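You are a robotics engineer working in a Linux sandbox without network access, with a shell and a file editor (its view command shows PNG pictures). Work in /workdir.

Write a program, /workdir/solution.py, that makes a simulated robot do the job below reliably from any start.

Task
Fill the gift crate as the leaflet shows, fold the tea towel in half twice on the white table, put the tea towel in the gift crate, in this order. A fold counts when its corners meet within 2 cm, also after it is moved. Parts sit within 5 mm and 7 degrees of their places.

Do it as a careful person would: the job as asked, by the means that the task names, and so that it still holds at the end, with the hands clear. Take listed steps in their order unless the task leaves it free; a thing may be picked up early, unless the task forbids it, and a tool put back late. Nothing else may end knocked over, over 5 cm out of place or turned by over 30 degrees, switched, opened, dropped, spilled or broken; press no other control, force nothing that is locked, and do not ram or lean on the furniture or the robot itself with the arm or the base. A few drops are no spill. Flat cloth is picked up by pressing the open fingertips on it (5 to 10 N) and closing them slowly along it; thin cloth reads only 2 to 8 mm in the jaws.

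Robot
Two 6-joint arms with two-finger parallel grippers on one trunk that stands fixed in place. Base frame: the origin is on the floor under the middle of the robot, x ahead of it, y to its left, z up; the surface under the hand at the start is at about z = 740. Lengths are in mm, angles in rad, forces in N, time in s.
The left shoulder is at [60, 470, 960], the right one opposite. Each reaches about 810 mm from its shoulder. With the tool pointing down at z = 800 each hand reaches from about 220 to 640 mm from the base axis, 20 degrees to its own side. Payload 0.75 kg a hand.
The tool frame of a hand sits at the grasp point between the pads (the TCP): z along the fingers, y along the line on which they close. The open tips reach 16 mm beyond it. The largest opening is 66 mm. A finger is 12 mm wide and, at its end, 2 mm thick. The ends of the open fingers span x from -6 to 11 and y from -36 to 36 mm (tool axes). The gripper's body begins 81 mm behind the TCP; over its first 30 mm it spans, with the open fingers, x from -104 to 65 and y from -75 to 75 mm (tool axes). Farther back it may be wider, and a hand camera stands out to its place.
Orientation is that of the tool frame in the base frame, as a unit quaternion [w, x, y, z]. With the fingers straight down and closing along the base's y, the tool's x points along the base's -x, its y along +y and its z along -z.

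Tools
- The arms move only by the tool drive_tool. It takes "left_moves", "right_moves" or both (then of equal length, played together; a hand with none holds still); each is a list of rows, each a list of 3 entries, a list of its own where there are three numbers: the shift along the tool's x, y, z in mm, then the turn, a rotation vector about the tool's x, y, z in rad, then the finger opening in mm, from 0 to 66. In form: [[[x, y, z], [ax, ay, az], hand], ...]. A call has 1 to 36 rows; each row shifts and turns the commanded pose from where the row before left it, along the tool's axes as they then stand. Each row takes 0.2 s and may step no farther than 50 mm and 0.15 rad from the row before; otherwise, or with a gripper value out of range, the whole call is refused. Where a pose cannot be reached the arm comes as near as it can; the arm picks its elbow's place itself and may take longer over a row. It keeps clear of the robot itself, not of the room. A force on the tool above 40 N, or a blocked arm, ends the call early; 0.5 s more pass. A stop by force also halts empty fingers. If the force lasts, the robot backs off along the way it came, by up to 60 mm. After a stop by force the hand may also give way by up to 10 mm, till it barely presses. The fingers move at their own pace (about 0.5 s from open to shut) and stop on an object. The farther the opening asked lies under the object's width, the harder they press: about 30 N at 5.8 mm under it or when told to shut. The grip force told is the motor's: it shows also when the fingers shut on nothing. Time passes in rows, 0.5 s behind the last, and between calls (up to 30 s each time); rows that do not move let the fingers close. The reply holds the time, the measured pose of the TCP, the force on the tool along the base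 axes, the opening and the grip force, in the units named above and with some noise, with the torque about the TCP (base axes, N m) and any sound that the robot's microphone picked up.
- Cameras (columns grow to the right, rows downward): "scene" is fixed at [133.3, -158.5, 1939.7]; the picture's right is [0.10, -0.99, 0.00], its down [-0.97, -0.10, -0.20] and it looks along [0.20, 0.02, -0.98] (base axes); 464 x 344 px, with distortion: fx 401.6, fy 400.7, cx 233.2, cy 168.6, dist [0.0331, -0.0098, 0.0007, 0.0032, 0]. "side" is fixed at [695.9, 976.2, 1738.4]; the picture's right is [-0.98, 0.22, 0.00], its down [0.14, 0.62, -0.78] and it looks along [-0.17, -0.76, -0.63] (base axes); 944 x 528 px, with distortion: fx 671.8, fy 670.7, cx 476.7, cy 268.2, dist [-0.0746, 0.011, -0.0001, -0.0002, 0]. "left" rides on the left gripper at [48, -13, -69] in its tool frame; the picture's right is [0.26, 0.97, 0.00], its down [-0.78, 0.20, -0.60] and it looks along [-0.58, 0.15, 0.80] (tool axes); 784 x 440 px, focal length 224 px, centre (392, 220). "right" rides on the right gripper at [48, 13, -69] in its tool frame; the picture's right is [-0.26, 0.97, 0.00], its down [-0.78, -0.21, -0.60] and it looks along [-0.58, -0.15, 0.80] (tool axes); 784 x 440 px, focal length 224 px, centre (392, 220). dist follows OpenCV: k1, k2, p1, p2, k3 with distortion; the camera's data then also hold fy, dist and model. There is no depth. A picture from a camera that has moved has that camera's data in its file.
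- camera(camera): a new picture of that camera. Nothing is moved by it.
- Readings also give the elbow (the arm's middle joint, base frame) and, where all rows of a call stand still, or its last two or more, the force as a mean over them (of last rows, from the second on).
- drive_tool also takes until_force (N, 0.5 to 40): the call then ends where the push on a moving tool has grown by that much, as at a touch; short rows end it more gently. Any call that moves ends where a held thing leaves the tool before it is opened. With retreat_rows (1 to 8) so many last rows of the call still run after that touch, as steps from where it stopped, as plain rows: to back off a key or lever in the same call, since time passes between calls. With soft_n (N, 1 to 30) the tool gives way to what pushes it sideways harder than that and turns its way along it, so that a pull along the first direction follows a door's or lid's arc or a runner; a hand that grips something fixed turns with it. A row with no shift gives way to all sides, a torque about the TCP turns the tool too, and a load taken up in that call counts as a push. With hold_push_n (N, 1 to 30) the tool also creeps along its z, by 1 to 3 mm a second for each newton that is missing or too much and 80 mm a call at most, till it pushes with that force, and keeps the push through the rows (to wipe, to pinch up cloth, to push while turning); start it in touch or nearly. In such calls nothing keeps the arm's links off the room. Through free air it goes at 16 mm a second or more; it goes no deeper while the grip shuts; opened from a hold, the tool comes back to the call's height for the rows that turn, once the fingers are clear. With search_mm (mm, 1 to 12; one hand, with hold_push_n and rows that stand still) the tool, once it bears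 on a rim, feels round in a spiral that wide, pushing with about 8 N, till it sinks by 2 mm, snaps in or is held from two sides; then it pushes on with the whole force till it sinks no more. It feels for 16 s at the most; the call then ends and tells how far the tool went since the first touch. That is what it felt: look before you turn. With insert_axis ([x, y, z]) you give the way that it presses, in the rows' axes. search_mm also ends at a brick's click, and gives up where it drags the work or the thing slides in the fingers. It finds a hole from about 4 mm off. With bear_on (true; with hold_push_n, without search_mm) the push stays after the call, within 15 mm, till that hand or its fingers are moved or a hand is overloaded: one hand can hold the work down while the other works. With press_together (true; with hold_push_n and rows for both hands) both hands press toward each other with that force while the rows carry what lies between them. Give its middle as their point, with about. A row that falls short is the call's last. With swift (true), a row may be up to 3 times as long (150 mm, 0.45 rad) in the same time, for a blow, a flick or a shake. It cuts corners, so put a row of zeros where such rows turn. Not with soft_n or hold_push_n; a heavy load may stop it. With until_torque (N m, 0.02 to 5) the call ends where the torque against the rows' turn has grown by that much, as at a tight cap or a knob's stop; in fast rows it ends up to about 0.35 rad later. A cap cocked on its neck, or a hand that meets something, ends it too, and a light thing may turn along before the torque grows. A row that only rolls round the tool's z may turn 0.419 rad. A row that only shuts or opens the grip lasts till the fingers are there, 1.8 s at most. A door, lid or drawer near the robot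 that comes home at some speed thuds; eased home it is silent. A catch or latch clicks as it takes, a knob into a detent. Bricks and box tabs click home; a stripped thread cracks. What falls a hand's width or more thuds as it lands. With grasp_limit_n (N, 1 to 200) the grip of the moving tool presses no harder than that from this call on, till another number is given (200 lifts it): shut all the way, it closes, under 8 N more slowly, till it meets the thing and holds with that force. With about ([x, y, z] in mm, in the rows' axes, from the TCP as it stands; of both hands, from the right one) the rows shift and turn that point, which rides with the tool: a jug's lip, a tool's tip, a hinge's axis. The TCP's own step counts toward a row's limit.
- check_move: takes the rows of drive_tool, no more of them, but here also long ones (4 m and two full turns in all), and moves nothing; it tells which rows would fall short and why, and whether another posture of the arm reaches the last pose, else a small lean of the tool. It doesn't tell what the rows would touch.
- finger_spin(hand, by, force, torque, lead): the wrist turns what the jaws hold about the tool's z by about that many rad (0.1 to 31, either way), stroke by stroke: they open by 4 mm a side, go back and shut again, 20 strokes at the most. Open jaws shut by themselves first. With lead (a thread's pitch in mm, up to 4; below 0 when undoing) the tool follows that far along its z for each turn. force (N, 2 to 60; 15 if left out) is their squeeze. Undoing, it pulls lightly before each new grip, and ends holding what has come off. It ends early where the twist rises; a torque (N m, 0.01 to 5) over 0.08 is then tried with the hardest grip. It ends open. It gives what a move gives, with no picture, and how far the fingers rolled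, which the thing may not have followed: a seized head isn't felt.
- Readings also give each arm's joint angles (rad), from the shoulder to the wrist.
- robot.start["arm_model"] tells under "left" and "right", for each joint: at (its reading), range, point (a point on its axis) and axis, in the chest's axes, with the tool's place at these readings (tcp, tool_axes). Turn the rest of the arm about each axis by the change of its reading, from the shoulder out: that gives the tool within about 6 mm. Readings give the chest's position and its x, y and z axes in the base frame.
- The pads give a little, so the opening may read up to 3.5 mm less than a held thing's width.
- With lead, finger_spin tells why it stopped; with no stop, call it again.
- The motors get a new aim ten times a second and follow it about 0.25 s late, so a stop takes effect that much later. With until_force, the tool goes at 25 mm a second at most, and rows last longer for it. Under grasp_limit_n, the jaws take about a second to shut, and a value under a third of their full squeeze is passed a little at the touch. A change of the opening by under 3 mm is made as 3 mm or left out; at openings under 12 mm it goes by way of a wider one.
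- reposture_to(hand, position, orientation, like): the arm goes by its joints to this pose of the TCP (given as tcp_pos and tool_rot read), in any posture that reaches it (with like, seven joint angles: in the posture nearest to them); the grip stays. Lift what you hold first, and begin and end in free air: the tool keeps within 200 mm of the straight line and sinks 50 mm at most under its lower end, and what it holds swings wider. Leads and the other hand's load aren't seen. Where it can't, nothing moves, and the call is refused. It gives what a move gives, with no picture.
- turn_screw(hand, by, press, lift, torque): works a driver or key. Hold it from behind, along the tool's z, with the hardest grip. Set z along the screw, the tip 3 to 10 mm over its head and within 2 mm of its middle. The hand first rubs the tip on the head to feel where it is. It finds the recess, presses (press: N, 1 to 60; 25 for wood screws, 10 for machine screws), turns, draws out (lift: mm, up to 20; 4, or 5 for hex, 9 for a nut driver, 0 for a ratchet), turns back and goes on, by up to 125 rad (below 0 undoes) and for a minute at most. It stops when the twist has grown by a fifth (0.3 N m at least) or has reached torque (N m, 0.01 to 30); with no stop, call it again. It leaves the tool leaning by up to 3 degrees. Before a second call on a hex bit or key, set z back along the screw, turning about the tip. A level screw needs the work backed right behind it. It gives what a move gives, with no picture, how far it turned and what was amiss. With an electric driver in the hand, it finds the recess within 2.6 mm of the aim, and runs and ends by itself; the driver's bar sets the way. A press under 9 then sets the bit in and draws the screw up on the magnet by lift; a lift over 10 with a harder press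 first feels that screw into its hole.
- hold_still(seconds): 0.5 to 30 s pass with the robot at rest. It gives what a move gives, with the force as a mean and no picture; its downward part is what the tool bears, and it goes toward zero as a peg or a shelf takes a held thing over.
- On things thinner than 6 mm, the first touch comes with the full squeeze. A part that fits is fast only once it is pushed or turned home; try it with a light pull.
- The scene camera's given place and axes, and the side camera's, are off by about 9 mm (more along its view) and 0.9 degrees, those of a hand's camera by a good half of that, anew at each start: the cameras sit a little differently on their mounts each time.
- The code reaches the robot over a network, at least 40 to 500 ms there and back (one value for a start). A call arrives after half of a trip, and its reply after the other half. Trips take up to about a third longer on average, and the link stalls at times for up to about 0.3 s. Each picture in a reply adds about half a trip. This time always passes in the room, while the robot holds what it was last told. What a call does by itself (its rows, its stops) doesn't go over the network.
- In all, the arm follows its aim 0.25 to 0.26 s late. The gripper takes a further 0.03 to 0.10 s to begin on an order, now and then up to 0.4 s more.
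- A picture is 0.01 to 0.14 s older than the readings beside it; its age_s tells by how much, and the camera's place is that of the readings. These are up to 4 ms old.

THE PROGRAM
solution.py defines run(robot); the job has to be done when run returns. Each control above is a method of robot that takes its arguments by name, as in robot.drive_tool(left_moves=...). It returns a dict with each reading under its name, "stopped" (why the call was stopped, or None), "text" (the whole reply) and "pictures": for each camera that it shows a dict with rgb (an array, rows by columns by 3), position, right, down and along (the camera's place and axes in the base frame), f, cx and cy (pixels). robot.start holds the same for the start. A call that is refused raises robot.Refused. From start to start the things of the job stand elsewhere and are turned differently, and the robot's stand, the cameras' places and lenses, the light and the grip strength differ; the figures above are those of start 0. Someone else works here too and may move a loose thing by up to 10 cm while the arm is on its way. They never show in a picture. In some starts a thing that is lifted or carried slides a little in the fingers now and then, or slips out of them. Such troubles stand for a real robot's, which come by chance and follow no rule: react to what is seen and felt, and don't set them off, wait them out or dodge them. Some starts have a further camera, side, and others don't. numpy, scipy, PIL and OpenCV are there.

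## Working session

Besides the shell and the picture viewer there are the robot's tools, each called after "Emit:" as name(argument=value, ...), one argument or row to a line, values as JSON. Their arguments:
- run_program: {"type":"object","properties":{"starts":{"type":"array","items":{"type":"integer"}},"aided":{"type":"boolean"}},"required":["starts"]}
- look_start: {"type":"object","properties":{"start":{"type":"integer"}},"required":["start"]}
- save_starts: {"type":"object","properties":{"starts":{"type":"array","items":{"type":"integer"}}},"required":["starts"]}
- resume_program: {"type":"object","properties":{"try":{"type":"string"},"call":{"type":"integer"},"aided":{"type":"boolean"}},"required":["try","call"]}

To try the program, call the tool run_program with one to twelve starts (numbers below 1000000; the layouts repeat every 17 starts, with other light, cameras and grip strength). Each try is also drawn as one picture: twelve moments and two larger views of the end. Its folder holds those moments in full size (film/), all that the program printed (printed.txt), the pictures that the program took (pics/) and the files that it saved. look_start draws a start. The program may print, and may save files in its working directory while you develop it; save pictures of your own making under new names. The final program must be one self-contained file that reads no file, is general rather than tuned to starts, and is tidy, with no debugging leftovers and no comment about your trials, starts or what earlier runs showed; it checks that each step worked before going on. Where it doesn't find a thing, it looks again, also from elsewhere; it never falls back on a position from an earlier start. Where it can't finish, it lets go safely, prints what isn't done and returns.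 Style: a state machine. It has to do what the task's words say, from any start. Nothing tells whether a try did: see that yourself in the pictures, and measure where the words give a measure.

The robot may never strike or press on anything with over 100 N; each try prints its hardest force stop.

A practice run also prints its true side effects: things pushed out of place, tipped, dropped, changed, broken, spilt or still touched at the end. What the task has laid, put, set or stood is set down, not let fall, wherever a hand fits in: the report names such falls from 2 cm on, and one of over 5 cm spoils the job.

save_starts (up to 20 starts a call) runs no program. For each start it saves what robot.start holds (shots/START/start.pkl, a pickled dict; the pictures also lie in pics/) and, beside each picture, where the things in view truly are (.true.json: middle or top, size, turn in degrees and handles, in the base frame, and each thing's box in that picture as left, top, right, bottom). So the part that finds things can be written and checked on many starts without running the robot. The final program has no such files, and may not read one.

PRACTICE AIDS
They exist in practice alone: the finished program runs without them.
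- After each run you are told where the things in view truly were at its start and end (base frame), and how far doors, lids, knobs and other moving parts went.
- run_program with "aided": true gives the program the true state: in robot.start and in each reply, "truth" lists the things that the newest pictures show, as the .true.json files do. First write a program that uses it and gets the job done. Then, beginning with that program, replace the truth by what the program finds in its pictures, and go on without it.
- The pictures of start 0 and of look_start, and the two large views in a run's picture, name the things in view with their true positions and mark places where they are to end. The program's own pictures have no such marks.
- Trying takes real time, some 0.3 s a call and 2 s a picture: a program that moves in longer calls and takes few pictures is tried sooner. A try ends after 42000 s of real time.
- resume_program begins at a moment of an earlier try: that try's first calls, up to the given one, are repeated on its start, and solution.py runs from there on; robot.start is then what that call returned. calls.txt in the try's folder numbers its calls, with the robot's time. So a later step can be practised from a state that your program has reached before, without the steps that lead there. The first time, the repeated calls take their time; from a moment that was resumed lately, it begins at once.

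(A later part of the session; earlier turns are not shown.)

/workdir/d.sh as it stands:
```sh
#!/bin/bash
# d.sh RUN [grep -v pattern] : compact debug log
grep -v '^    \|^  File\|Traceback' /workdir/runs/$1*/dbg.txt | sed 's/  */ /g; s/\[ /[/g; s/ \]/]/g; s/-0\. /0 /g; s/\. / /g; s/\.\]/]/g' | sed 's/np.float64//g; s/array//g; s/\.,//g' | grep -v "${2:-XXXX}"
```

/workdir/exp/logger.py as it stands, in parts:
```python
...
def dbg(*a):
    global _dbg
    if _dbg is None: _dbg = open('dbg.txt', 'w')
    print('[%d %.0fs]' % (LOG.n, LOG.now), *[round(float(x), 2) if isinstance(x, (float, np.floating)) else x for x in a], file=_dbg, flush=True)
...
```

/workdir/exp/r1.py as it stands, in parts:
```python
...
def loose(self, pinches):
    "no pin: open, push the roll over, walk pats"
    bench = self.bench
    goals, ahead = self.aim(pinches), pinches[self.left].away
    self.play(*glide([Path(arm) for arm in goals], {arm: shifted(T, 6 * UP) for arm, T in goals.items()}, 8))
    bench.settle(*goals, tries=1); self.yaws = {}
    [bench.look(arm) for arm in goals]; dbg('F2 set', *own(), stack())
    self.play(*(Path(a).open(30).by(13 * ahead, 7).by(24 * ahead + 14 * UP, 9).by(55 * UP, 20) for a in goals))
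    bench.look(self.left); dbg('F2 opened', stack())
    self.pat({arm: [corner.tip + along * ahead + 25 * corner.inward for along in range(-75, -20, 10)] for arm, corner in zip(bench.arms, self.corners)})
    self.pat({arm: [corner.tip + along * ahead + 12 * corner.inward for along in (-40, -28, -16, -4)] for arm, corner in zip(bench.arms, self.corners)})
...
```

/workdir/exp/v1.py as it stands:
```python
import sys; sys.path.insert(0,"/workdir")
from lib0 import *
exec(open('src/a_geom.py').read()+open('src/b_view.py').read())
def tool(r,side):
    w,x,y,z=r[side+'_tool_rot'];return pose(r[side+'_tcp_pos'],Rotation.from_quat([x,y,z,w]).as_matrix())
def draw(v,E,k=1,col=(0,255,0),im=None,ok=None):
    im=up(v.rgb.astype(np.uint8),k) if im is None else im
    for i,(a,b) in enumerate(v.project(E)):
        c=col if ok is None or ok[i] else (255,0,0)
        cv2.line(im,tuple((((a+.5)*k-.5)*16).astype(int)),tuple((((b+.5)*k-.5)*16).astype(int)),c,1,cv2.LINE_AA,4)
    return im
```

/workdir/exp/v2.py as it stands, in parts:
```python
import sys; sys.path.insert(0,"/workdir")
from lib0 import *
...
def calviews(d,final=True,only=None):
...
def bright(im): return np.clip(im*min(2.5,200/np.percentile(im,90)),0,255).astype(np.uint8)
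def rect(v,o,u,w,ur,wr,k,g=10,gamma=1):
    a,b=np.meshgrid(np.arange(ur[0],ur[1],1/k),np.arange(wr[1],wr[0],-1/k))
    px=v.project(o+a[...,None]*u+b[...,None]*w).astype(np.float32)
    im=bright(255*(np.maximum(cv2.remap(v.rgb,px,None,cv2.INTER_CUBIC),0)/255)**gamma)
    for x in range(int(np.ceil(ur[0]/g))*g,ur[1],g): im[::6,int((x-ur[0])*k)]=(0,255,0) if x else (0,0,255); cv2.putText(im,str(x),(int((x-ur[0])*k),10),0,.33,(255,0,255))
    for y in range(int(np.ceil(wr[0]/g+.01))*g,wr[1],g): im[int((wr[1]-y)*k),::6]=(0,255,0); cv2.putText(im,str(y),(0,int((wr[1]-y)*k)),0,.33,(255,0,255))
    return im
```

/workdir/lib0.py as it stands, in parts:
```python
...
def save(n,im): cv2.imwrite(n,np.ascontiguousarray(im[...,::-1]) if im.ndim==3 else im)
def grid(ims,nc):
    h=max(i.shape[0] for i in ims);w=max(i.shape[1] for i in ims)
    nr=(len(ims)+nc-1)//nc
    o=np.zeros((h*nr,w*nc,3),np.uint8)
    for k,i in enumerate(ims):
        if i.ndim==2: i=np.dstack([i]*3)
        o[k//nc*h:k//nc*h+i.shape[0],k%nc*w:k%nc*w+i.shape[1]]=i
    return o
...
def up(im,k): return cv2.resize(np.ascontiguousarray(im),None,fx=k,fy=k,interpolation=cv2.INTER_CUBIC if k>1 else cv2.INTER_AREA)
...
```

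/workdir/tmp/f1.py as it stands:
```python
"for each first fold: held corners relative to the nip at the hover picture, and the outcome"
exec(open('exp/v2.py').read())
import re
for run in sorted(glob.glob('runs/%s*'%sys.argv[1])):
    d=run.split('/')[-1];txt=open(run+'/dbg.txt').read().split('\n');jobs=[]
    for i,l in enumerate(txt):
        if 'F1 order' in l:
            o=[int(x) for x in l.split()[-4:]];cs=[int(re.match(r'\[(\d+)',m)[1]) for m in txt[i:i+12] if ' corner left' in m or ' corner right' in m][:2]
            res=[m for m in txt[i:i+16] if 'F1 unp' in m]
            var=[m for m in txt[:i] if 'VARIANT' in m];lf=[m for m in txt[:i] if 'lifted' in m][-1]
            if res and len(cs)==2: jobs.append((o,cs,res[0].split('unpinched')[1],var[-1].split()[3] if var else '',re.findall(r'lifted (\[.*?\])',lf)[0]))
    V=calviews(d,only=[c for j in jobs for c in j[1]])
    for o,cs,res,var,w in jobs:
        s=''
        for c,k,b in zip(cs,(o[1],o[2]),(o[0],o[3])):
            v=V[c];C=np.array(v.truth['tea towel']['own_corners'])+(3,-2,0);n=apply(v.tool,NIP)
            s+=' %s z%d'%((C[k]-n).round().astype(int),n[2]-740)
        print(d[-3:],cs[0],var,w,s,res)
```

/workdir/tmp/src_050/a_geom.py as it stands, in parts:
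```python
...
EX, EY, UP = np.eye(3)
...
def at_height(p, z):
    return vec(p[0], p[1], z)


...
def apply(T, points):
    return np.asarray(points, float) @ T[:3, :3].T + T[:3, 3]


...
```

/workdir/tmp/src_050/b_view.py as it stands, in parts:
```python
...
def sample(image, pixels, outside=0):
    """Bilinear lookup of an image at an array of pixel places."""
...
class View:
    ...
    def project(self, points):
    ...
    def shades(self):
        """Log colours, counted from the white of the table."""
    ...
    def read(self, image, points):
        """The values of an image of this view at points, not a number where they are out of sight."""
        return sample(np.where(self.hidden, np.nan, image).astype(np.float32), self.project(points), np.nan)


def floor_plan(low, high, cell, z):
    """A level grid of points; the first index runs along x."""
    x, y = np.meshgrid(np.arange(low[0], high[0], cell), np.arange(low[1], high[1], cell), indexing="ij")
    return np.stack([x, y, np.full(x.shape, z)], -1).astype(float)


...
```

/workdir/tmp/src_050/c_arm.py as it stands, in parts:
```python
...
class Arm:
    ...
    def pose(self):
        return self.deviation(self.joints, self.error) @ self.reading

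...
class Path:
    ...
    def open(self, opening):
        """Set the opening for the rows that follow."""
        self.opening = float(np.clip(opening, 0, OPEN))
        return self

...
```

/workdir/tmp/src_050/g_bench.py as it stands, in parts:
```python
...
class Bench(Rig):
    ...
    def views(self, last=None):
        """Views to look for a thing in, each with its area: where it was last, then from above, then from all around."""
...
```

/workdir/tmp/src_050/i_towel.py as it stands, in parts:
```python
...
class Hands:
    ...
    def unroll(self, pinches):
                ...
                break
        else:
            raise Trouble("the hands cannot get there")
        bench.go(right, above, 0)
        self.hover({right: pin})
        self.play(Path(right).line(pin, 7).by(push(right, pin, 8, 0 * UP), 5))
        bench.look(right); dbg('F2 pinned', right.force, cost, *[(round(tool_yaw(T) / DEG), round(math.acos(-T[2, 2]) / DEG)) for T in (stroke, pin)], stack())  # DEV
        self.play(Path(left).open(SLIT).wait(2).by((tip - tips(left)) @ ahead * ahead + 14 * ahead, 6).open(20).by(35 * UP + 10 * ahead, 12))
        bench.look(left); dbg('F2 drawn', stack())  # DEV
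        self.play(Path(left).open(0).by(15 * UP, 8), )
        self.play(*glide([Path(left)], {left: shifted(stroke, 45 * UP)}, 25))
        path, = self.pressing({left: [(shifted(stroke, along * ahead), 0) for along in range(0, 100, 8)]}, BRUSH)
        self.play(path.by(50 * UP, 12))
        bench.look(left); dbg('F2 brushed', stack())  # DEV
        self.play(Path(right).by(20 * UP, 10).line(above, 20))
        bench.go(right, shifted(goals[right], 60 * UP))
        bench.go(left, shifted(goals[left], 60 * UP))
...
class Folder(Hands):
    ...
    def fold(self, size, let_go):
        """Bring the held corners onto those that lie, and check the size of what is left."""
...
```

View /workdir/tmp/a.png

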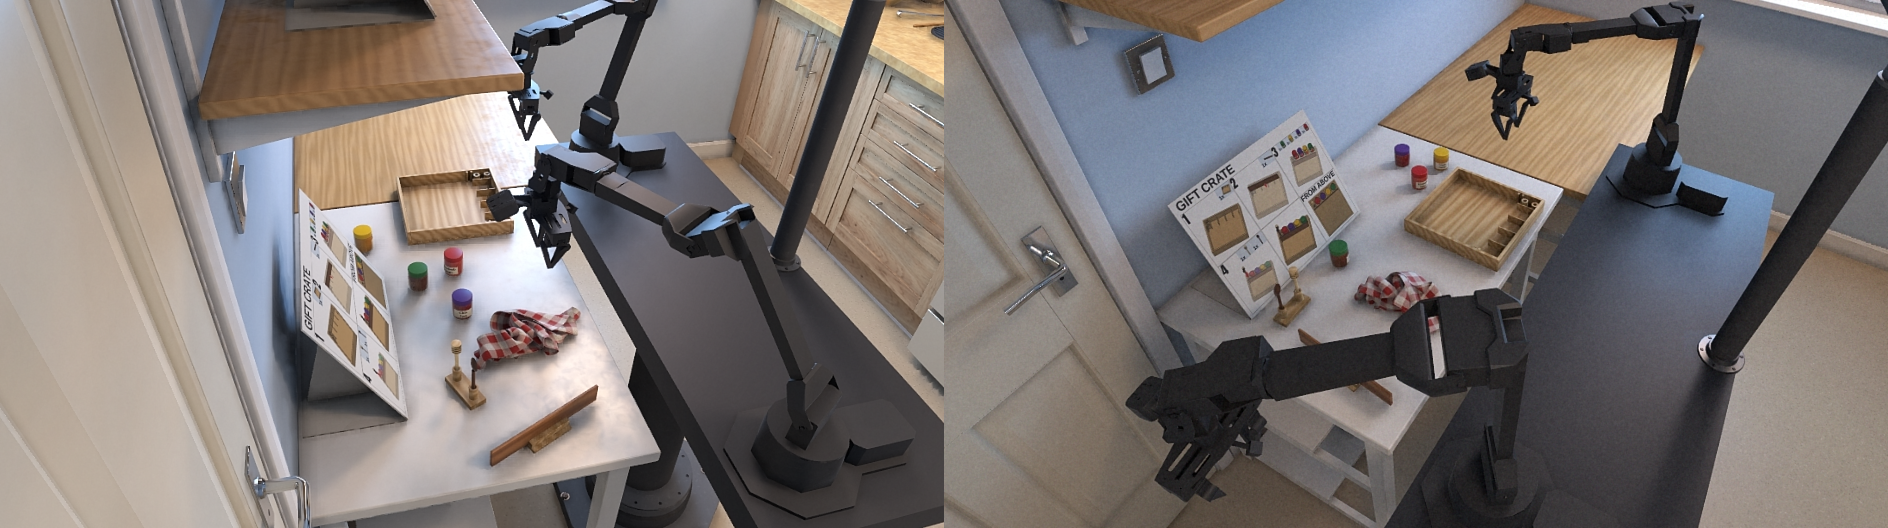

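```bash
cd /workdir && cat > tmp/f2.py <<'E'
"f2.py RUNPREFIX which ncols: crops of the left grip in every second fold. which: lifted / opened / done"
exec(open('exp/v2.py').read())
import re
ims=[];which=sys.argv[2].split(',');half=int(os.environ.get('HALF',70));k=float(os.environ.get('K',1.75))
for run in sorted(glob.glob('runs/%s*'%sys.argv[1])):
    d=run.split('/')[-1];txt=open(run+'/dbg.txt').read().split('\n');jobs=[];N=lambda l:int(re.match(r'\[(\d+)',l)[1])
    for i,l in enumerate(txt):
        if '== SECOND_FOLD' in l:
            o=[int(x) for x in [m for m in txt[:i] if 'F1 order' in m][-1].split()[-4:]]
            res=[m for m in txt[i:i+60] if 'FOLDED [' in m][:1]
            if not res: continue
            n=dict(lifted=N(l)-1,hover=[N(m) for m in txt[i:] if 'corner left' in m][0],done=N(res[0])+4)
            n['opened']=([N(m) for m in txt[i:i+30] if 'F2 opened' in m or 'F2 drawn' in m]+[0])[0]
            w=re.findall(r'lifted (\[.*?\])',txt[i-1]);pre=[m for m in txt[:i] if 'SHOVED' in m][-1].split('right')[-1]
            jobs.append((o,[n[x] for x in which],res[0].split('L3')[-1][-44:].replace(', ',','),(w or [''])[0]+pre.replace(', ',',')))
    V=calviews(d,only=[c for j in jobs for c in j[1]])
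    for o,ns,res,w in jobs:
      for n in ns:
        if n not in V: continue
        v=V[n];C=np.array(v.truth['tea towel']['own_corners'])[o]+(3,-2,0)
        u=v.project(C[2:].mean(0)[None])[0].astype(int).clip(0,(783,439));im=v.rgb
        im=np.pad(im,((300,300),(300,300),(0,0)))[u[1]+300-half:u[1]+300+half,u[0]+300-half:u[0]+300+half]
        im=cv2.resize(np.clip(im*min(2,215/np.percentile(im,92)),0,255).astype(np.uint8),None,fx=k,fy=k,interpolation=cv2.INTER_CUBIC)
        for i,p in enumerate((v.project(C)-u+half+.5)*k): cv2.circle(im,tuple(p.astype(int)),2,[(255,255,0),(0,0,255),(0,255,255),(0,255,0)][i],-1)
        im=im[::-1,::-1].copy();cv2.putText(im,d[-3:]+':%d '%n+w,(1,12),0,.36,(255,255,0),1);cv2.putText(im,res,(1,im.shape[0]-4),0,.36,(0,0,0),1);ims.append(im)
save('tmp/a.png',grid(ims,int(sys.argv[3])))
E
sed -i 's/^import sys;/import sys, os;/' exp/v2.py; python3 tmp/f2.py 050 lifted 8
```

```text
(no output)
```

View /workdir/tmp/a.png

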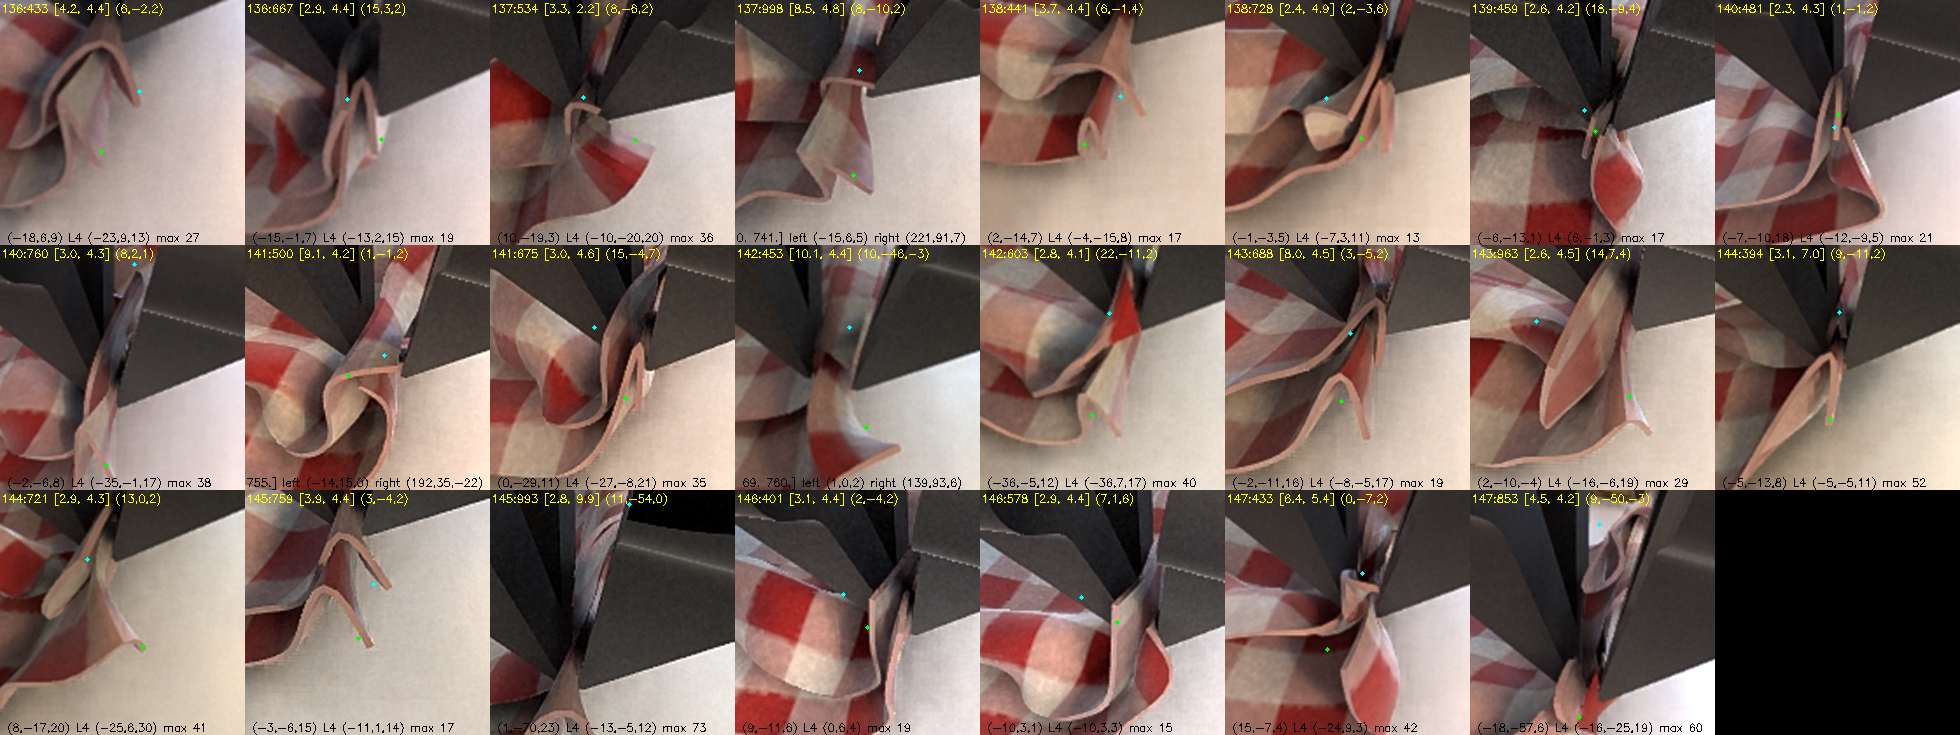

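```bash
cd /workdir
cat > tmp/f3.py <<'E'
"rectified crops of finished second folds (portrait k)"
exec(open('exp/v2.py').read())
import re
ims=[];k=int(sys.argv[2])
for run in sorted(glob.glob('runs/%s*'%sys.argv[1])):
    d=run.split('/')[-1];txt=open(run+'/dbg.txt').read().split('\n');jobs=[];N=lambda l:int(re.match(r'\[(\d+)',l)[1])
    have=sorted(int(f.split('/')[-1].split('_')[0]) for f in glob.glob(run+'/im/*'))
    for i,l in enumerate(txt):
        if '== SECOND_FOLD' in l:
            o=[int(x) for x in [m for m in txt[:i] if 'F1 order' in m][-1].split()[-4:]]
            res=[m for m in txt[i:i+60] if 'FOLDED [' in m][:1]
            if res: jobs.append((o,[n for n in have if n>N(res[0])][k],res[0].split('L3')[-1][-44:].replace(', ',',')))
    V=calviews(d,only=[j[1] for j in jobs])
    for o,n,res in jobs:
        v=V[n];C=np.array(v.truth['tea towel']['own_corners'])[o]+(3,-2,0);c=at_height(C[0],746);K=1.25
        im=rect(v,c,-EY,EX,(-25,235),(-180,25),K,1000) if k==0 else rect(v,c,-EY,EX,(-20,110),(-85,20),2*K,1000)
        for i,p in enumerate(C-c): cv2.circle(im,(int((25-p[1])*K),int((25-p[0])*K)) if k==0 else (int((20-p[1])*2*K),int((20-p[0])*2*K)),2,[(255,255,0),(0,0,255),(0,255,255),(0,255,0)][i],-1)
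        cv2.putText(im,d[-3:]+':%d '%n+res,(1,im.shape[0]-4),0,.38,(255,255,0),1);ims.append(im)
save('tmp/a.png',grid(ims,6))
E
python3 tmp/f3.py 050 0
```

```text
(no output)
```

View /workdir/tmp/a.png

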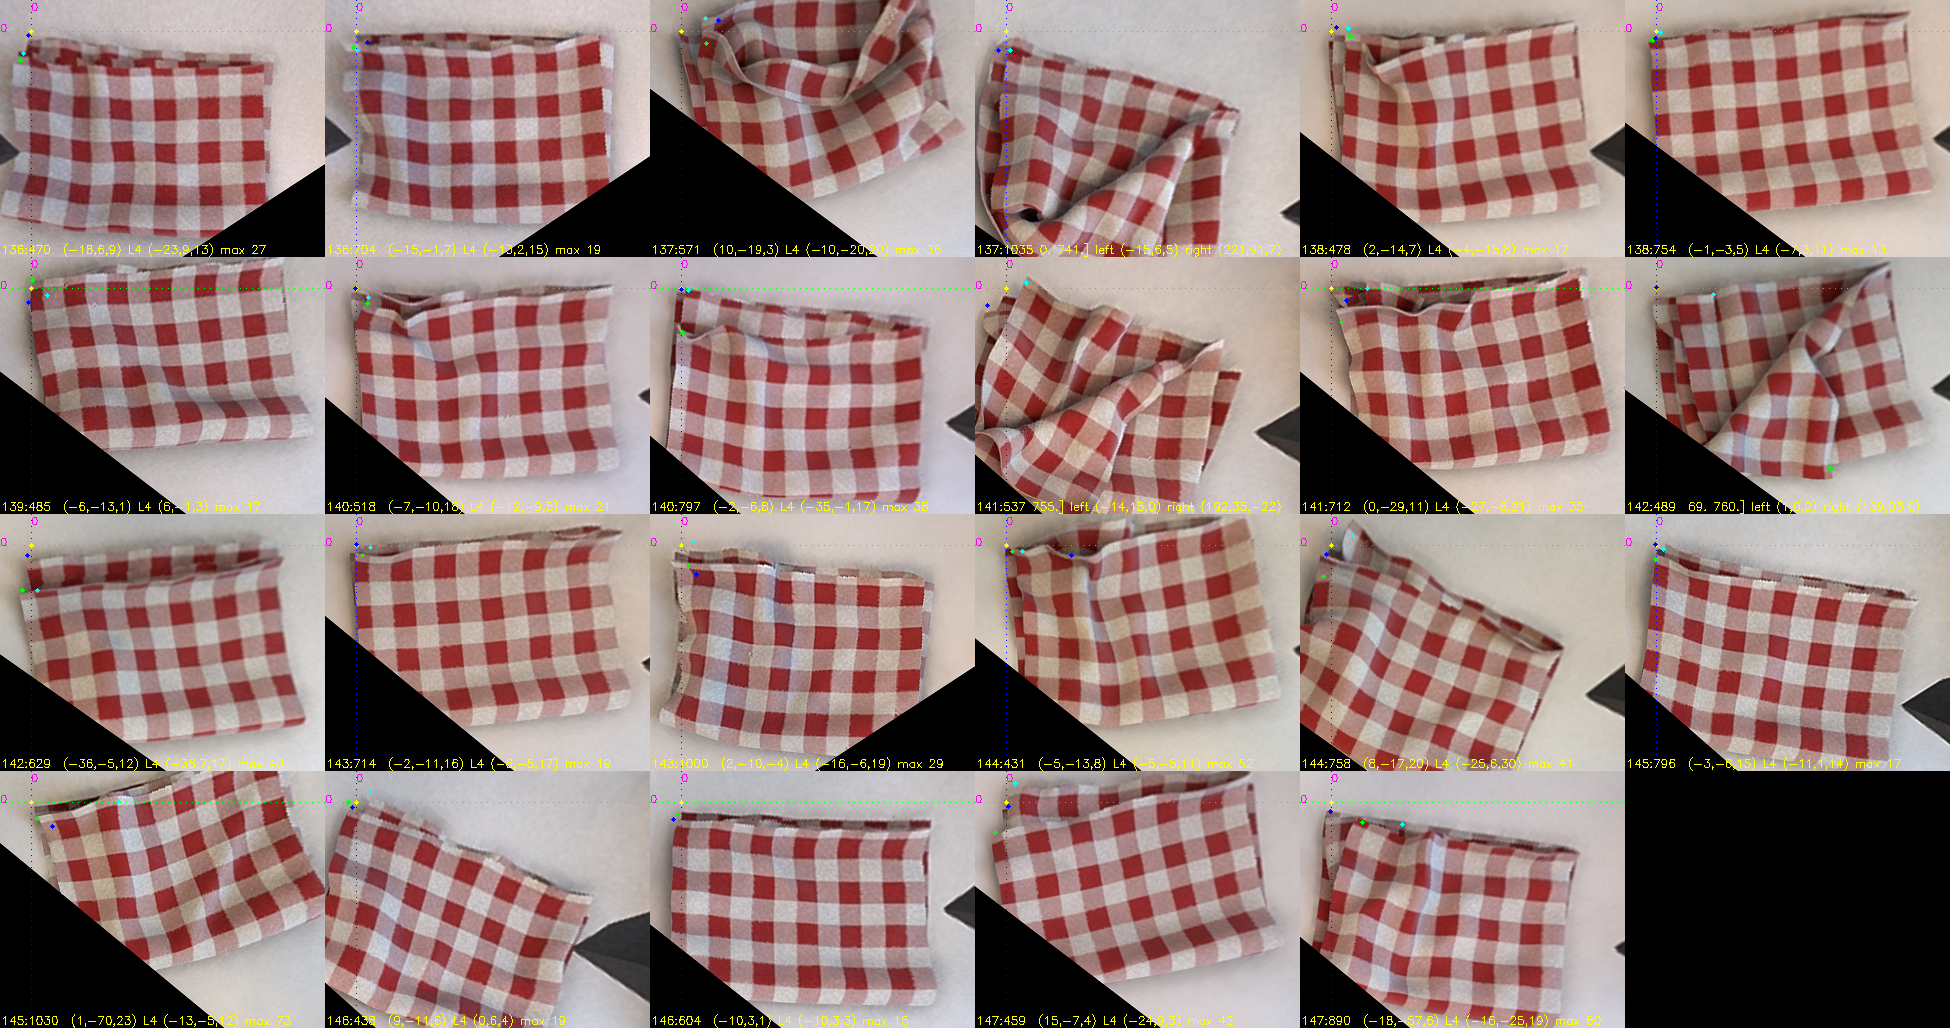

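```bash
cd /workdir
sed -n 190,209p src/f_plan.py; sed -n 95,124p src/g_bench.py; sed -n 219,242p src/g_bench.py; sed -n 150,210p src/d_rig.py; sed -n 158,216p src/c_arm.py
cat > tmp/st.py <<'E'
"plane sweep on portraits of second folds"
exec(open('exp/v2.py').read())
import re
def sweep(views,place,low,high,zs):
    grid_=floor_plan(low,high,1.0,0);costs=[];cols=[]
    feats=[np.where(v.hidden[...,None],np.nan,np.dstack([v.shades[...,0]-v.shades[...,1],v.shades[...,0]])).astype(np.float32) for v in views]
    for z in zs:
        P=apply(place,grid_+z*UP);S=np.array([sample(f,v.project(P),np.nan) for v,f in zip(views,feats)])
        if z==zs[0]:
            ok=np.isfinite(S).all((0,3));gain=[S[i][ok][:,0].std() for i in range(len(S))];off=[S[i][ok].mean(0) for i in range(len(S))]
        S=(S-np.array(off)[:,None,None]);S[...,0]/=np.array(gain)[:,None,None];S[...,1]*=4
        c=np.nan_to_num(np.abs(S-np.nanmean(S,0)).sum(-1),nan=0.25).mean(0)
        costs.append(cv2.GaussianBlur(np.minimum(c,.6).astype(np.float32),(0,0),4));cols.append(sample(views[0].rgb,views[0].project(P)))
    k=np.argmin(costs,0);i,j=np.indices(k.shape)
    return np.array(zs)[k],np.array(cols)[k,i,j]
ims=[]
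for run in sorted(glob.glob('runs/%s*'%sys.argv[1])):
    d=run.split('/')[-1];txt=open(run+'/dbg.txt').read().split('\n');jobs=[];N=lambda l:int(re.match(r'\[(\d+)',l)[1])
    have=sorted(int(f.split('/')[-1].split('_')[0]) for f in glob.glob(run+'/im/*'))
    for i,l in enumerate(txt):
        if '== SECOND_FOLD' in l:
            o=[int(x) for x in [m for m in txt[:i] if 'F1 order' in m][-1].split()[-4:]]
            res=[m for m in txt[i:i+60] if 'FOLDED [' in m][:1]
            if res and 'L3' in res[0]: jobs.append((o,[n for n in have if n>N(res[0])][1:4],res[0].split('L3')[-1][-44:].replace(', ',',')))
    V=calviews(d,only=[n for j in jobs for n in j[1]])
    for o,ns,res in jobs:
        vs=[V[n] for n in ns];C=np.array(vs[0].truth['tea towel']['own_corners'])[o]+(3,-2,0);c=at_height(C[0],740)
        h,col=sweep(vs,pose(c),(-80,-90),(20,20),np.arange(-2,34,1.))
        col=bright(col)[::-1,::-1];hc=cv2.applyColorMap(np.clip((h+2)*7,0,255).astype(np.uint8),cv2.COLORMAP_TURBO)[::-1,::-1,::-1]
        im=up(np.hstack([col,hc]),1.75)
        for i,p in enumerate(C-c): cv2.circle(im,(int((20-p[1])*1.75),int((20-p[0])*1.75)),2,[(255,255,0),(0,0,255),(0,255,255),(0,255,0)][i],-1)
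        cv2.putText(im,d[-3:]+':%d '%ns[0]+res,(1,im.shape[0]-4),0,.42,(0,0,0),1);ims.append(im)
save('tmp/a.png',grid(ims,5))
E
python3 tmp/st.py 050 2>&1 | tail -3
```

```text
def side_look(arm, tool, obstacles):
    """A pose from which the hand's camera sees what lies between the fingertips at `tool` from one side."""
    def cost(T):
        return arm.strain(T) + 20 * ramp(clearance(hand(OPEN), T, obstacles), 25, 5)
    poses = [backed(tool @ pose(TIP, rot(angle * EX)) @ pose(-TIP), 95) for angle in (-0.55, 0.55)]
    least, T = cheapest((cost(T), T) for T in poses)
    return T if least < 12 else None


def gaze(arm, point, distance, yaw=0.0, lean=0.25):
    """A pose from which the hand's camera sees a point past the fingers; yaw counts from the arm's own way."""
    options, way = [], heading(point - arm.shoulder)
    for more_lean, less_yaw in itertools.product((0, 0.15, -0.15, 0.3, 0.45, 0.6, 0.75), (1, 0.5, 0)):
        R = downward(way + yaw * less_yaw, lean + more_lean)
        T = pose(point - R @ (vec(48, 0, -69) + distance * unit((-0.2, 0, 1))), R)
        options.append((arm.strain(T) + 3 * abs(more_lean) + 2 * (1 - less_yaw) + 9 * ramp(T[2, 3], 880, 840), T))
    cost, T = cheapest(options)
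    return T if cost < 9 or distance > 700 else gaze(arm, point, distance + 60, yaw, lean)
        return ndimage.distance_transform_edt(free) * CELL

    def way(self, arm, T, opening=None):
        return route(arm, T, arm.opening if opening is None else opening, self.load(arm), self.surroundings(arm))

    def go(self, arm, T, opening=None):
        self.move(self.way(arm, T, opening))

    def aside(self, arm):
        """The way to a place where the arm covers nothing."""
        return self.way(arm, pose((280, 690 * arm.outward, 990), downward(0.3 * arm.outward)))

    def park(self):
        self.move(*map(self.aside, self.arms))

    def make_way(self, arm, T, reach):
        if norm(arm.pose[:3, 3] - T[:3, 3]) < reach:
            self.move(self.aside(arm))

    def squeeze(self, arm, opening):
        self.move(Path(arm).open(opening).wait(1))

    def withdraw(self, arm, d, step=12.0):
        """Go straight by d, as far as that is in reach."""
        self.move(Path(arm).line(reachable(arm, arm.goal, d), step))

    def peek(self, arm, point, distance, yaw=0.0, lean=0.25):
        self.go(arm, gaze(arm, point, distance, yaw, lean), OPEN)
        return self.look(arm)

    def masked(self, view, without=None, models=()):
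        """The view with all the parts hidden that are packed or held, and the things of some models."""
        view = copy.copy(view)
        placed = [apply(T, piece) for model, T in self.things() if model in models for piece in model.parts]
        for part in self.parts:
            if part is not without and (part.packed or part.arm is not None):
                T = self.crate @ part.home if part.packed else part.arm.pose @ part.in_hand
                placed += [apply(T, piece) for piece in part.model.parts]
        view.hidden = view.hidden | view.cover(placed, 1 if models else 3)
        return view

    def towel_pixels(self, view):
        """The largest patches of red checks in a view, as a mask."""
        jars = view.cover([apply(T, model.points) for model, T in self.things() if model in JARS.values()], 3)
        red = (view.shades @ vec(1, -1.8, 0.8) > 0.11) & (view.shades[..., 0] > -1.9) & (view.hidden | jars == 0)
        labels, count = ndimage.label(red, np.ones((3, 3)))
        sizes = np.r_[0, np.bincount(labels.ravel())[1:]]
        return (ndimage.binary_fill_holes((sizes > max(150, sizes.max() / 6))[labels]) > view.hidden).astype(np.uint8)

    def towel_points(self, view, area=WORK_AREA, cell=CELL, z=TABLE + 2):
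        """The points of a level grid that the towel covers."""
        plan = floor_plan(*area, cell, z)
        return plan[sample(255 * self.towel_pixels(view), view.project(plan)) > 127]

        corrected = view.placed(view.owner.error)
        fit.pose, view.T = corrected @ inv(view.T) @ fit.pose, corrected

    def run(self, *paths, **options):
        """Play paths together. Returns None, or why they were stopped; the paths then keep the rows that are left."""
        paths = [path for path in paths if path.rows]
        total = max((len(path.rows) for path in paths), default=0)
        for first in range(0, total, 36):
            moves, swift, states = {}, False, {}
            for path in paths:
                rows = [path.rows[min(i, len(path.rows) - 1)] for i in range(first, min(first + 36, total))]
                steps = [inv(before) @ row[0] for before, row in zip([path.arm.command] + [row[0] for row in rows], rows)]
                steps = [(step[:3, 3], rotvec(step[:3, :3])) for step in steps]
                swift |= any(norm(shift) > 49.9 or norm(turn) > 0.149 for shift, turn in steps)
                moves[path.arm.side + "_moves"] = [[np.round(shift, 4).tolist(), np.round(turn, 6).tolist(), row[1]]
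                                                   for (shift, turn), row in zip(steps, rows)]
                states[path.arm] = rows[-1]
            reply = self.robot.drive_tool(**moves, **options, **({"swift": True} if swift else {}))
            for arm, state in states.items():
                arm.command, arm.opening, arm.aim, arm.trim, arm.play = state
            for arm in self.arms:
                arm.read(reply)
            if reply["stopped"]:
                dbg('STOP', reply["stopped"])  # DEV
                row = re.search(r"row (\d+)", reply["stopped"])
                for path in paths:
                    path.arm.rest()
                    path.rows = path.rows[first + (int(row[1]) - 1 if row else 36):] or path.rows[-1:]
                return reply["stopped"]
            if "out of reach" in reply["text"]:
                dbg('STOP', re.search(".*out of reach.*", reply["text"])[0])  # DEV
                for path in paths:
                    path.arm.rest()
                    with contextlib.suppress(self.robot.Refused):
                        self.align(path.arm)
                if any(norm(gap(path.end, path.arm.pose)[:3]) > 20 for path in paths):
                    return "it is out of reach"
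        return None

    def align(self, arm):
        """Send the arm to where it is by an absolute pose, so that its commanded pose is known."""
        x, y, z, w = Rotation.from_matrix(arm.reading[:3, :3]).as_quat()
        like = np.insert(arm.joints * arm.signs, 2, 0)
        reply = self.robot.reposture_to(hand=arm.side, position=arm.reading[:3, 3].tolist(),
                                        orientation=[w, x, y, z], like=like.tolist())
        arm.rest()
        arm.read(reply)

    def settle(self, *arms, within=1.5, tries=2):
        """Make up for sag and friction until the arms stand at their goals."""
        for _ in range(tries):
            dbg('   off', *[g6(gap(arm.goal, arm.pose)) for arm in arms])  # DEV
            astray = [arm for arm in arms if norm(gap(arm.pose, arm.goal) * (1, 1, 0.5, 50, 50, 100)) > within]
            if not astray:
                return
            self.move(*(Path(arm).correct().wait(1) for arm in astray))

    def move(self, *paths, **options):
        stopped = self.run(*paths, **options)
        if stopped:
            raise Trouble(stopped)
        self.arm, self.rows = arm, []
        self.end, self.opening = arm.goal, arm.opening
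        self.trim, self.play, self.wanted = arm.trim, arm.play, arm.aim + arm.trim

    def add(self, T):
        arm = self.arm
        aim = arm.joints_for(T)
        self.play = np.clip(self.play + (aim + self.trim - self.wanted) / 0.0008, -1, 1)
        self.end, self.wanted = T, aim + self.trim
        stretch = norm((T[:3, 3] - 100 * T[:3, 2] - arm.shoulder)[:2]) / 500
        lead = self.play * (FRICTION + stretch * STRETCH_FRICTION) - stretch * STRETCH_SAG
        self.rows.append((arm.links(self.wanted + lead)[2], self.opening, aim, self.trim, self.play))
        return self

    def correct(self, gain=1.0, height=True):
        """Make up for what the arm stands off its goal; with height false, only sideways."""
        arm = self.arm
        goal = arm.goal if height else pose(at_height(arm.goal[:3, 3], arm.pose[2, 3]), arm.goal[:3, :3])
        self.trim = np.clip(self.trim + gain * (arm.joints_for(goal) - arm.joints_for(arm.pose)), -0.05, 0.05)
        return self

    def open(self, opening):
        """Set the opening for the rows that follow."""
        self.opening = float(np.clip(opening, 0, OPEN))
        return self

    def wait(self, rows):
        for _ in range(rows):
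            self.add(self.end)
        return self

    def line(self, T, step=40.0, rows=None):
        """Straight to T, at most `step` mm a row. A correction fades on the way."""
        first, way = self.end, gap(self.end, T)
        rows = rows or math.ceil(max(norm(way[:3]) / step, norm(way[3:]) / min(0.13, step / 150), 1))
        for i in range(rows):
            self.trim = self.trim * (1 - 0.8 * ramp(norm(way[:3]), 70, 130)) ** (1 / rows)
            self.add(nudged(first, way * (i + 1) / rows))
        return self

    def glide(self, T, point, rows):
        """To T with a point of the tool going straight, and the joints turning about evenly."""
        q0, q1, begin, end = *map(self.arm.joints_for, (self.end, T)), apply(self.end, point), apply(T, point)
        for s in np.arange(1, rows + 1) / rows:
            turned = self.arm.pose_at(q0 + (q1 - q0) * s)
            self.trim = self.trim * (1 - 0.8 * ramp(norm(end - begin), 70, 130)) ** (1 / rows)
            self.add(shifted(turned, begin + (end - begin) * s - apply(turned, point)))
        return self

    def by(self, d, step=40.0):
        return self.line(shifted(self.end, d), step)

    def swing(self, T, step=100.0):
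        """To T with all joints turning evenly."""
        track, trim = self.arm.between(self.end, T, step, eased=True), self.trim
        for i, place in enumerate(track, 1):
            self.trim = trim * (1 - i / len(track))
            self.add(place)
        return self
/workdir/tmp/st.py:12: RuntimeWarning: Mean of empty slice
  c=np.nan_to_num(np.abs(S-np.nanmean(S,0)).sum(-1),nan=0.25).mean(0)
```

View /workdir/tmp/a.png

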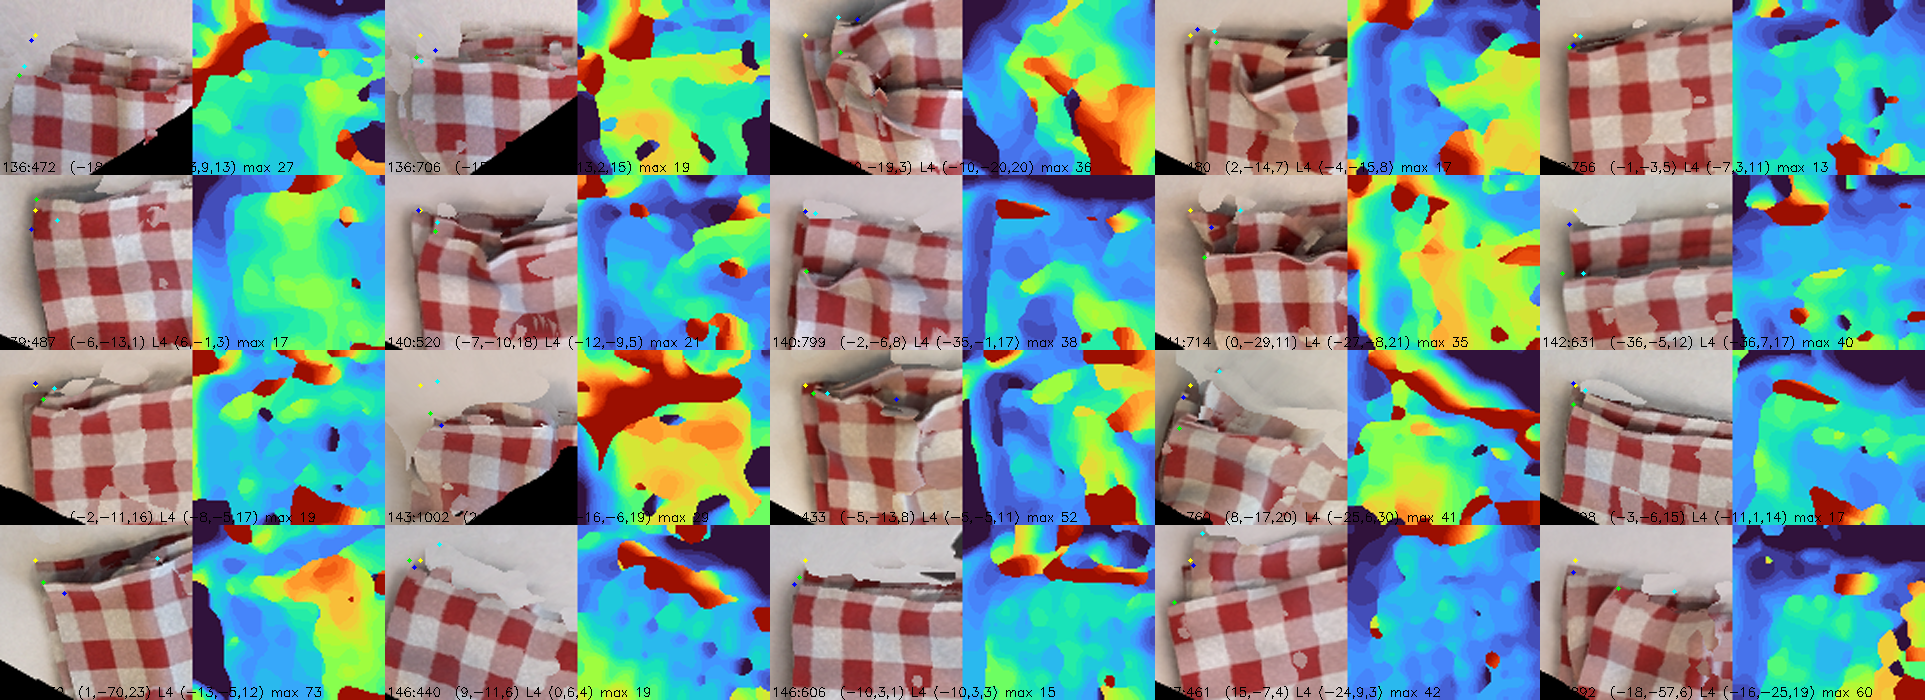

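```bash
cd /workdir && for s in 136 138 139 140 141 143 145 146 147; do ./d.sh 050_start$s ' off \|route' | grep -B16 -A9 'F1 order' | grep -E 'corner|pressed|F1 unp|opened' | sed -E 's/^\[[0-9]+ [0-9]+s\] //; s/corner //; s/\[[0-9]+ -?[0-9]+ 7[0-9][0-9]\] ?//g; s/\[[-0-9]+ [-0-9]+\] [-0-9]+ [0-9]+ true//; s/\[[0-9]+, .*\]$//; s/\([0-9.]+, [0-9.]+, \((\[[-0-9 ]+\])\), [-0-9]+\)/\1/g; s/ True//' | tr '\n' '|' | sed 's/F1 unpinched\([^|]*\)|/=> \1\n/g' | cut -c1-330; done
```

```text
left  [-4 1 1]|right  [-2 1 1]|pressed [-8 -5 -0] [-3 4 1] |None  [-8 5 1]|None  [-10 -2 2]|left  [-1 3 1]|right  [-4 0 2]|opened [4.5 -2.3 5 -0.9 -0.7 -0.1] [3.7 0.9 4.2 0.8 -0.6 0.2] |=>  left (-3, -11, 1) right (11, 7, 2)
left  [-1 0 13]|right  [-5 3 2]|pressed [-10 -6 -1] [-2 1 1] |None  [-10 2 1]|None  [-10 -4 4]|left False  [-1 0 1]|right  [0 -5 4]|opened [4.7 -2.2 5 -0.9 -0.7 0.4] [5.1 -0.3 4.5 0.8 -0.4 -0.2] |=>  left (9, -13, 8) right (3, 14, 2)
left  [3 0 1]|right  [3 0 3]|pressed [-9 -10 1] [-4 4 0] |None  [1 2 3]|None  [-2 -1 1]|left  [2 0 2]|right  [-1 0 1]|opened [6 -1.3 4.4 -0.6 -0.4 0.3] [4.7 0.6 5 0.3 -0.5 -0.6] |=>  left (3, -9, 1) right (2, 5, 4)
left  [4 3 4]|right  [1 1 11]|pressed [-5 -4 1] [-6 5 1] |None  [2 3 6]|None  [-2 4 1]|left False  [2 2 6]|right  [0 2 1]|opened [4.8 0.2 4.2 -0.1 -0.6 -0.1] [4.6 -0.3 5 0.7 -0.5 -0.1] |=>  left (1, -3, 1) right (13, 1, 10)
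left  [-4 2 3]|right  [3 1 1]|pressed [-5 -4 -0] [-7 6 0] |None  [-4 1 9]|None  [-2 -1 1]|left  [3 3 9]|right False  [0 4 1]|opened [1 -0.6 4 -0.6 -0.7 0.1] [3.8 0.6 3.9 0.2 -0.8 0] |=>  left (7, -11, 4) right (14, 13, 1)
left  [-1 -1 1]|right  [1 -5 1]|pressed [-4 -4 -0] [-5 3 1] |None  [-1 0 8]|None  [1 -4 1]|left  [1 1 8]|right  [-2 -1 1]|opened [4.6 0 4.3 -0.5 -0.1 -0] [4.6 2.1 4.5 0.5 -0.3 -0] |=>  left (3, -3, 0) right (1, 1, 2)
left  [-1 0 1]|right  [-2 -2 1]|pressed [-8 -4 0] [-4 6 1] |None  [-3 6 7]|None  [-7 0 6]|left  [2 4 7]|right  [1 -2 6]|opened [3.8 -0.3 4.1 -0.6 -0.5 -0.1] [3.6 1.4 4.7 0.7 -0.2 -0.1] |=>  left (2, -13, -3) right (-1, 7, 0)
left  [-2 0 4]|right  [4 -2 1]|pressed [-9 -8 1] [-3 3 0] |None  [0 2 8]|None  [0 -2 1]|left  [3 3 8]|right False  [1 1 1]|opened [2.4 -1.4 4.7 -0.8 -0.3 0.3] [2.5 0.2 4.3 0.5 -0.1 -0.1] |=>  left (-5, -17, -4) right (1, 3, 2)
left  [1 -2 5]|right  [1 1 1]|pressed [-6 -5 1] [-6 3 1] |None  [-10 4 2]|None  [-4 -6 3]|left False  [0 1 2]|right False  [4 -4 3]|opened [4.3 -0.7 4.6 -0.7 -0.9 0.2] [2.9 0.9 4.6 0.3 -0.1 -0.2] |=>  left (8, -13, 2) right (19, 16, 17)
left  [6 -3 6]|right  [4 -3 1]|pressed [-5 -5 1] [-3 5 0] |None  [2 -4 6]|None  [3 -5 1]|left False  [8 -1 6]|right  [3 -1 1]|opened [6.5 -1.5 6 -0.8 -0.6 0.1] [6.1 0.8 4.4 0.6 -0.7 -0.3] |=>  left (2, -1, 2) right (5, 3, 2)
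left  [2 -14 10]|right  [1 1 8]|pressed [-9 -8 1] [-5 4 0] |None  [-5 -2 5]|None  [-3 -4 1]|left False  [6 2 5]|right  [9 -10 1]|opened [7.4 -2.2 5.9 -1.2 -0.8 0.2] [7.1 1.6 4.1 0.3 -0.9 -0.6] |=>  left (20, -22, 12) right (-3, 14, 5)
left  [-1 3 1]|right  [3 1 1]|pressed [-6 -4 -0] [-4 5 1] |None  [-3 -2 1]|None  [2 -1 1]|left  [-1 1 1]|right  [2 3 1]|opened [3.8 -1.2 4 -0.9 -0.4 0.2] [3.7 -0.1 4.8 0.2 -0.4 0.2] |=>  left (1, -4, 2) right (3, 2, 2)
left  [-1 1 3]|right  [1 3 1]|pressed [-8 -7 -0] [-3 3 1] |None  [-12 3 1]|None  [-1 -8 4]|left False  [-1 1 1]|right  [7 -3 4]|opened [5 -1 3.8 -0.5 -0.5 0.1] [4.6 0.4 5.8 0.7 -0.4 -0.1] |=>  left (14, -12, 7) right (52, 4, 1)
left  [2 3 1]|right  [6 1 1]|pressed [-5 -3 1] [-6 4 2] |None  [3 4 6]|None  [2 0 1]|left  [5 4 6]|right  [3 1 1]|opened [5.8 -0.9 4.9 -0.3 -0.4 0.4] [6.3 1.3 5.2 0.7 -0.7 -0] |=>  left (5, -10, 2) right (6, 2, 3)
left  [3 1 1]|right  [6 0 4]|pressed [-7 -6 1] [-6 4 1] |None  [2 4 1]|None  [2 0 1]|left  [3 2 1]|right  [5 3 1]|opened [6.1 -1.9 4.7 -0.4 -0.7 0.2] [7.4 4.1 5 0.9 -0.9 -0.3] |=>  left (-1, -10, 2) right (1, 8, 6)
left  [1 -1 1]|right  [2 -4 1]|pressed [-7 -5 0] [-7 5 0] |None  [1 2 11]|None  [0 -3 1]|left False  [5 0 11]|right  [-1 1 1]|opened [6 -1.4 4.2 -0.7 -0.6 0.4] [2.3 1.2 4.8 0.7 -0.8 0] |=>  left (3, -12, 0) right (8, 0, 3)
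left  [1 3 1]|right  [1 -2 1]|pressed [-7 -7 0] [-3 1 0] |None  [0 1 4]|None  [2 1 7]|left False  [1 1 4]|right  [3 -5 7]|opened [6.5 -1.4 4.4 -0.4 -0.5 0.1] [6 0.9 5.5 0.3 -0.6 0.1] |=>  left (1, -10, 2) right (47, 5, -2)
```

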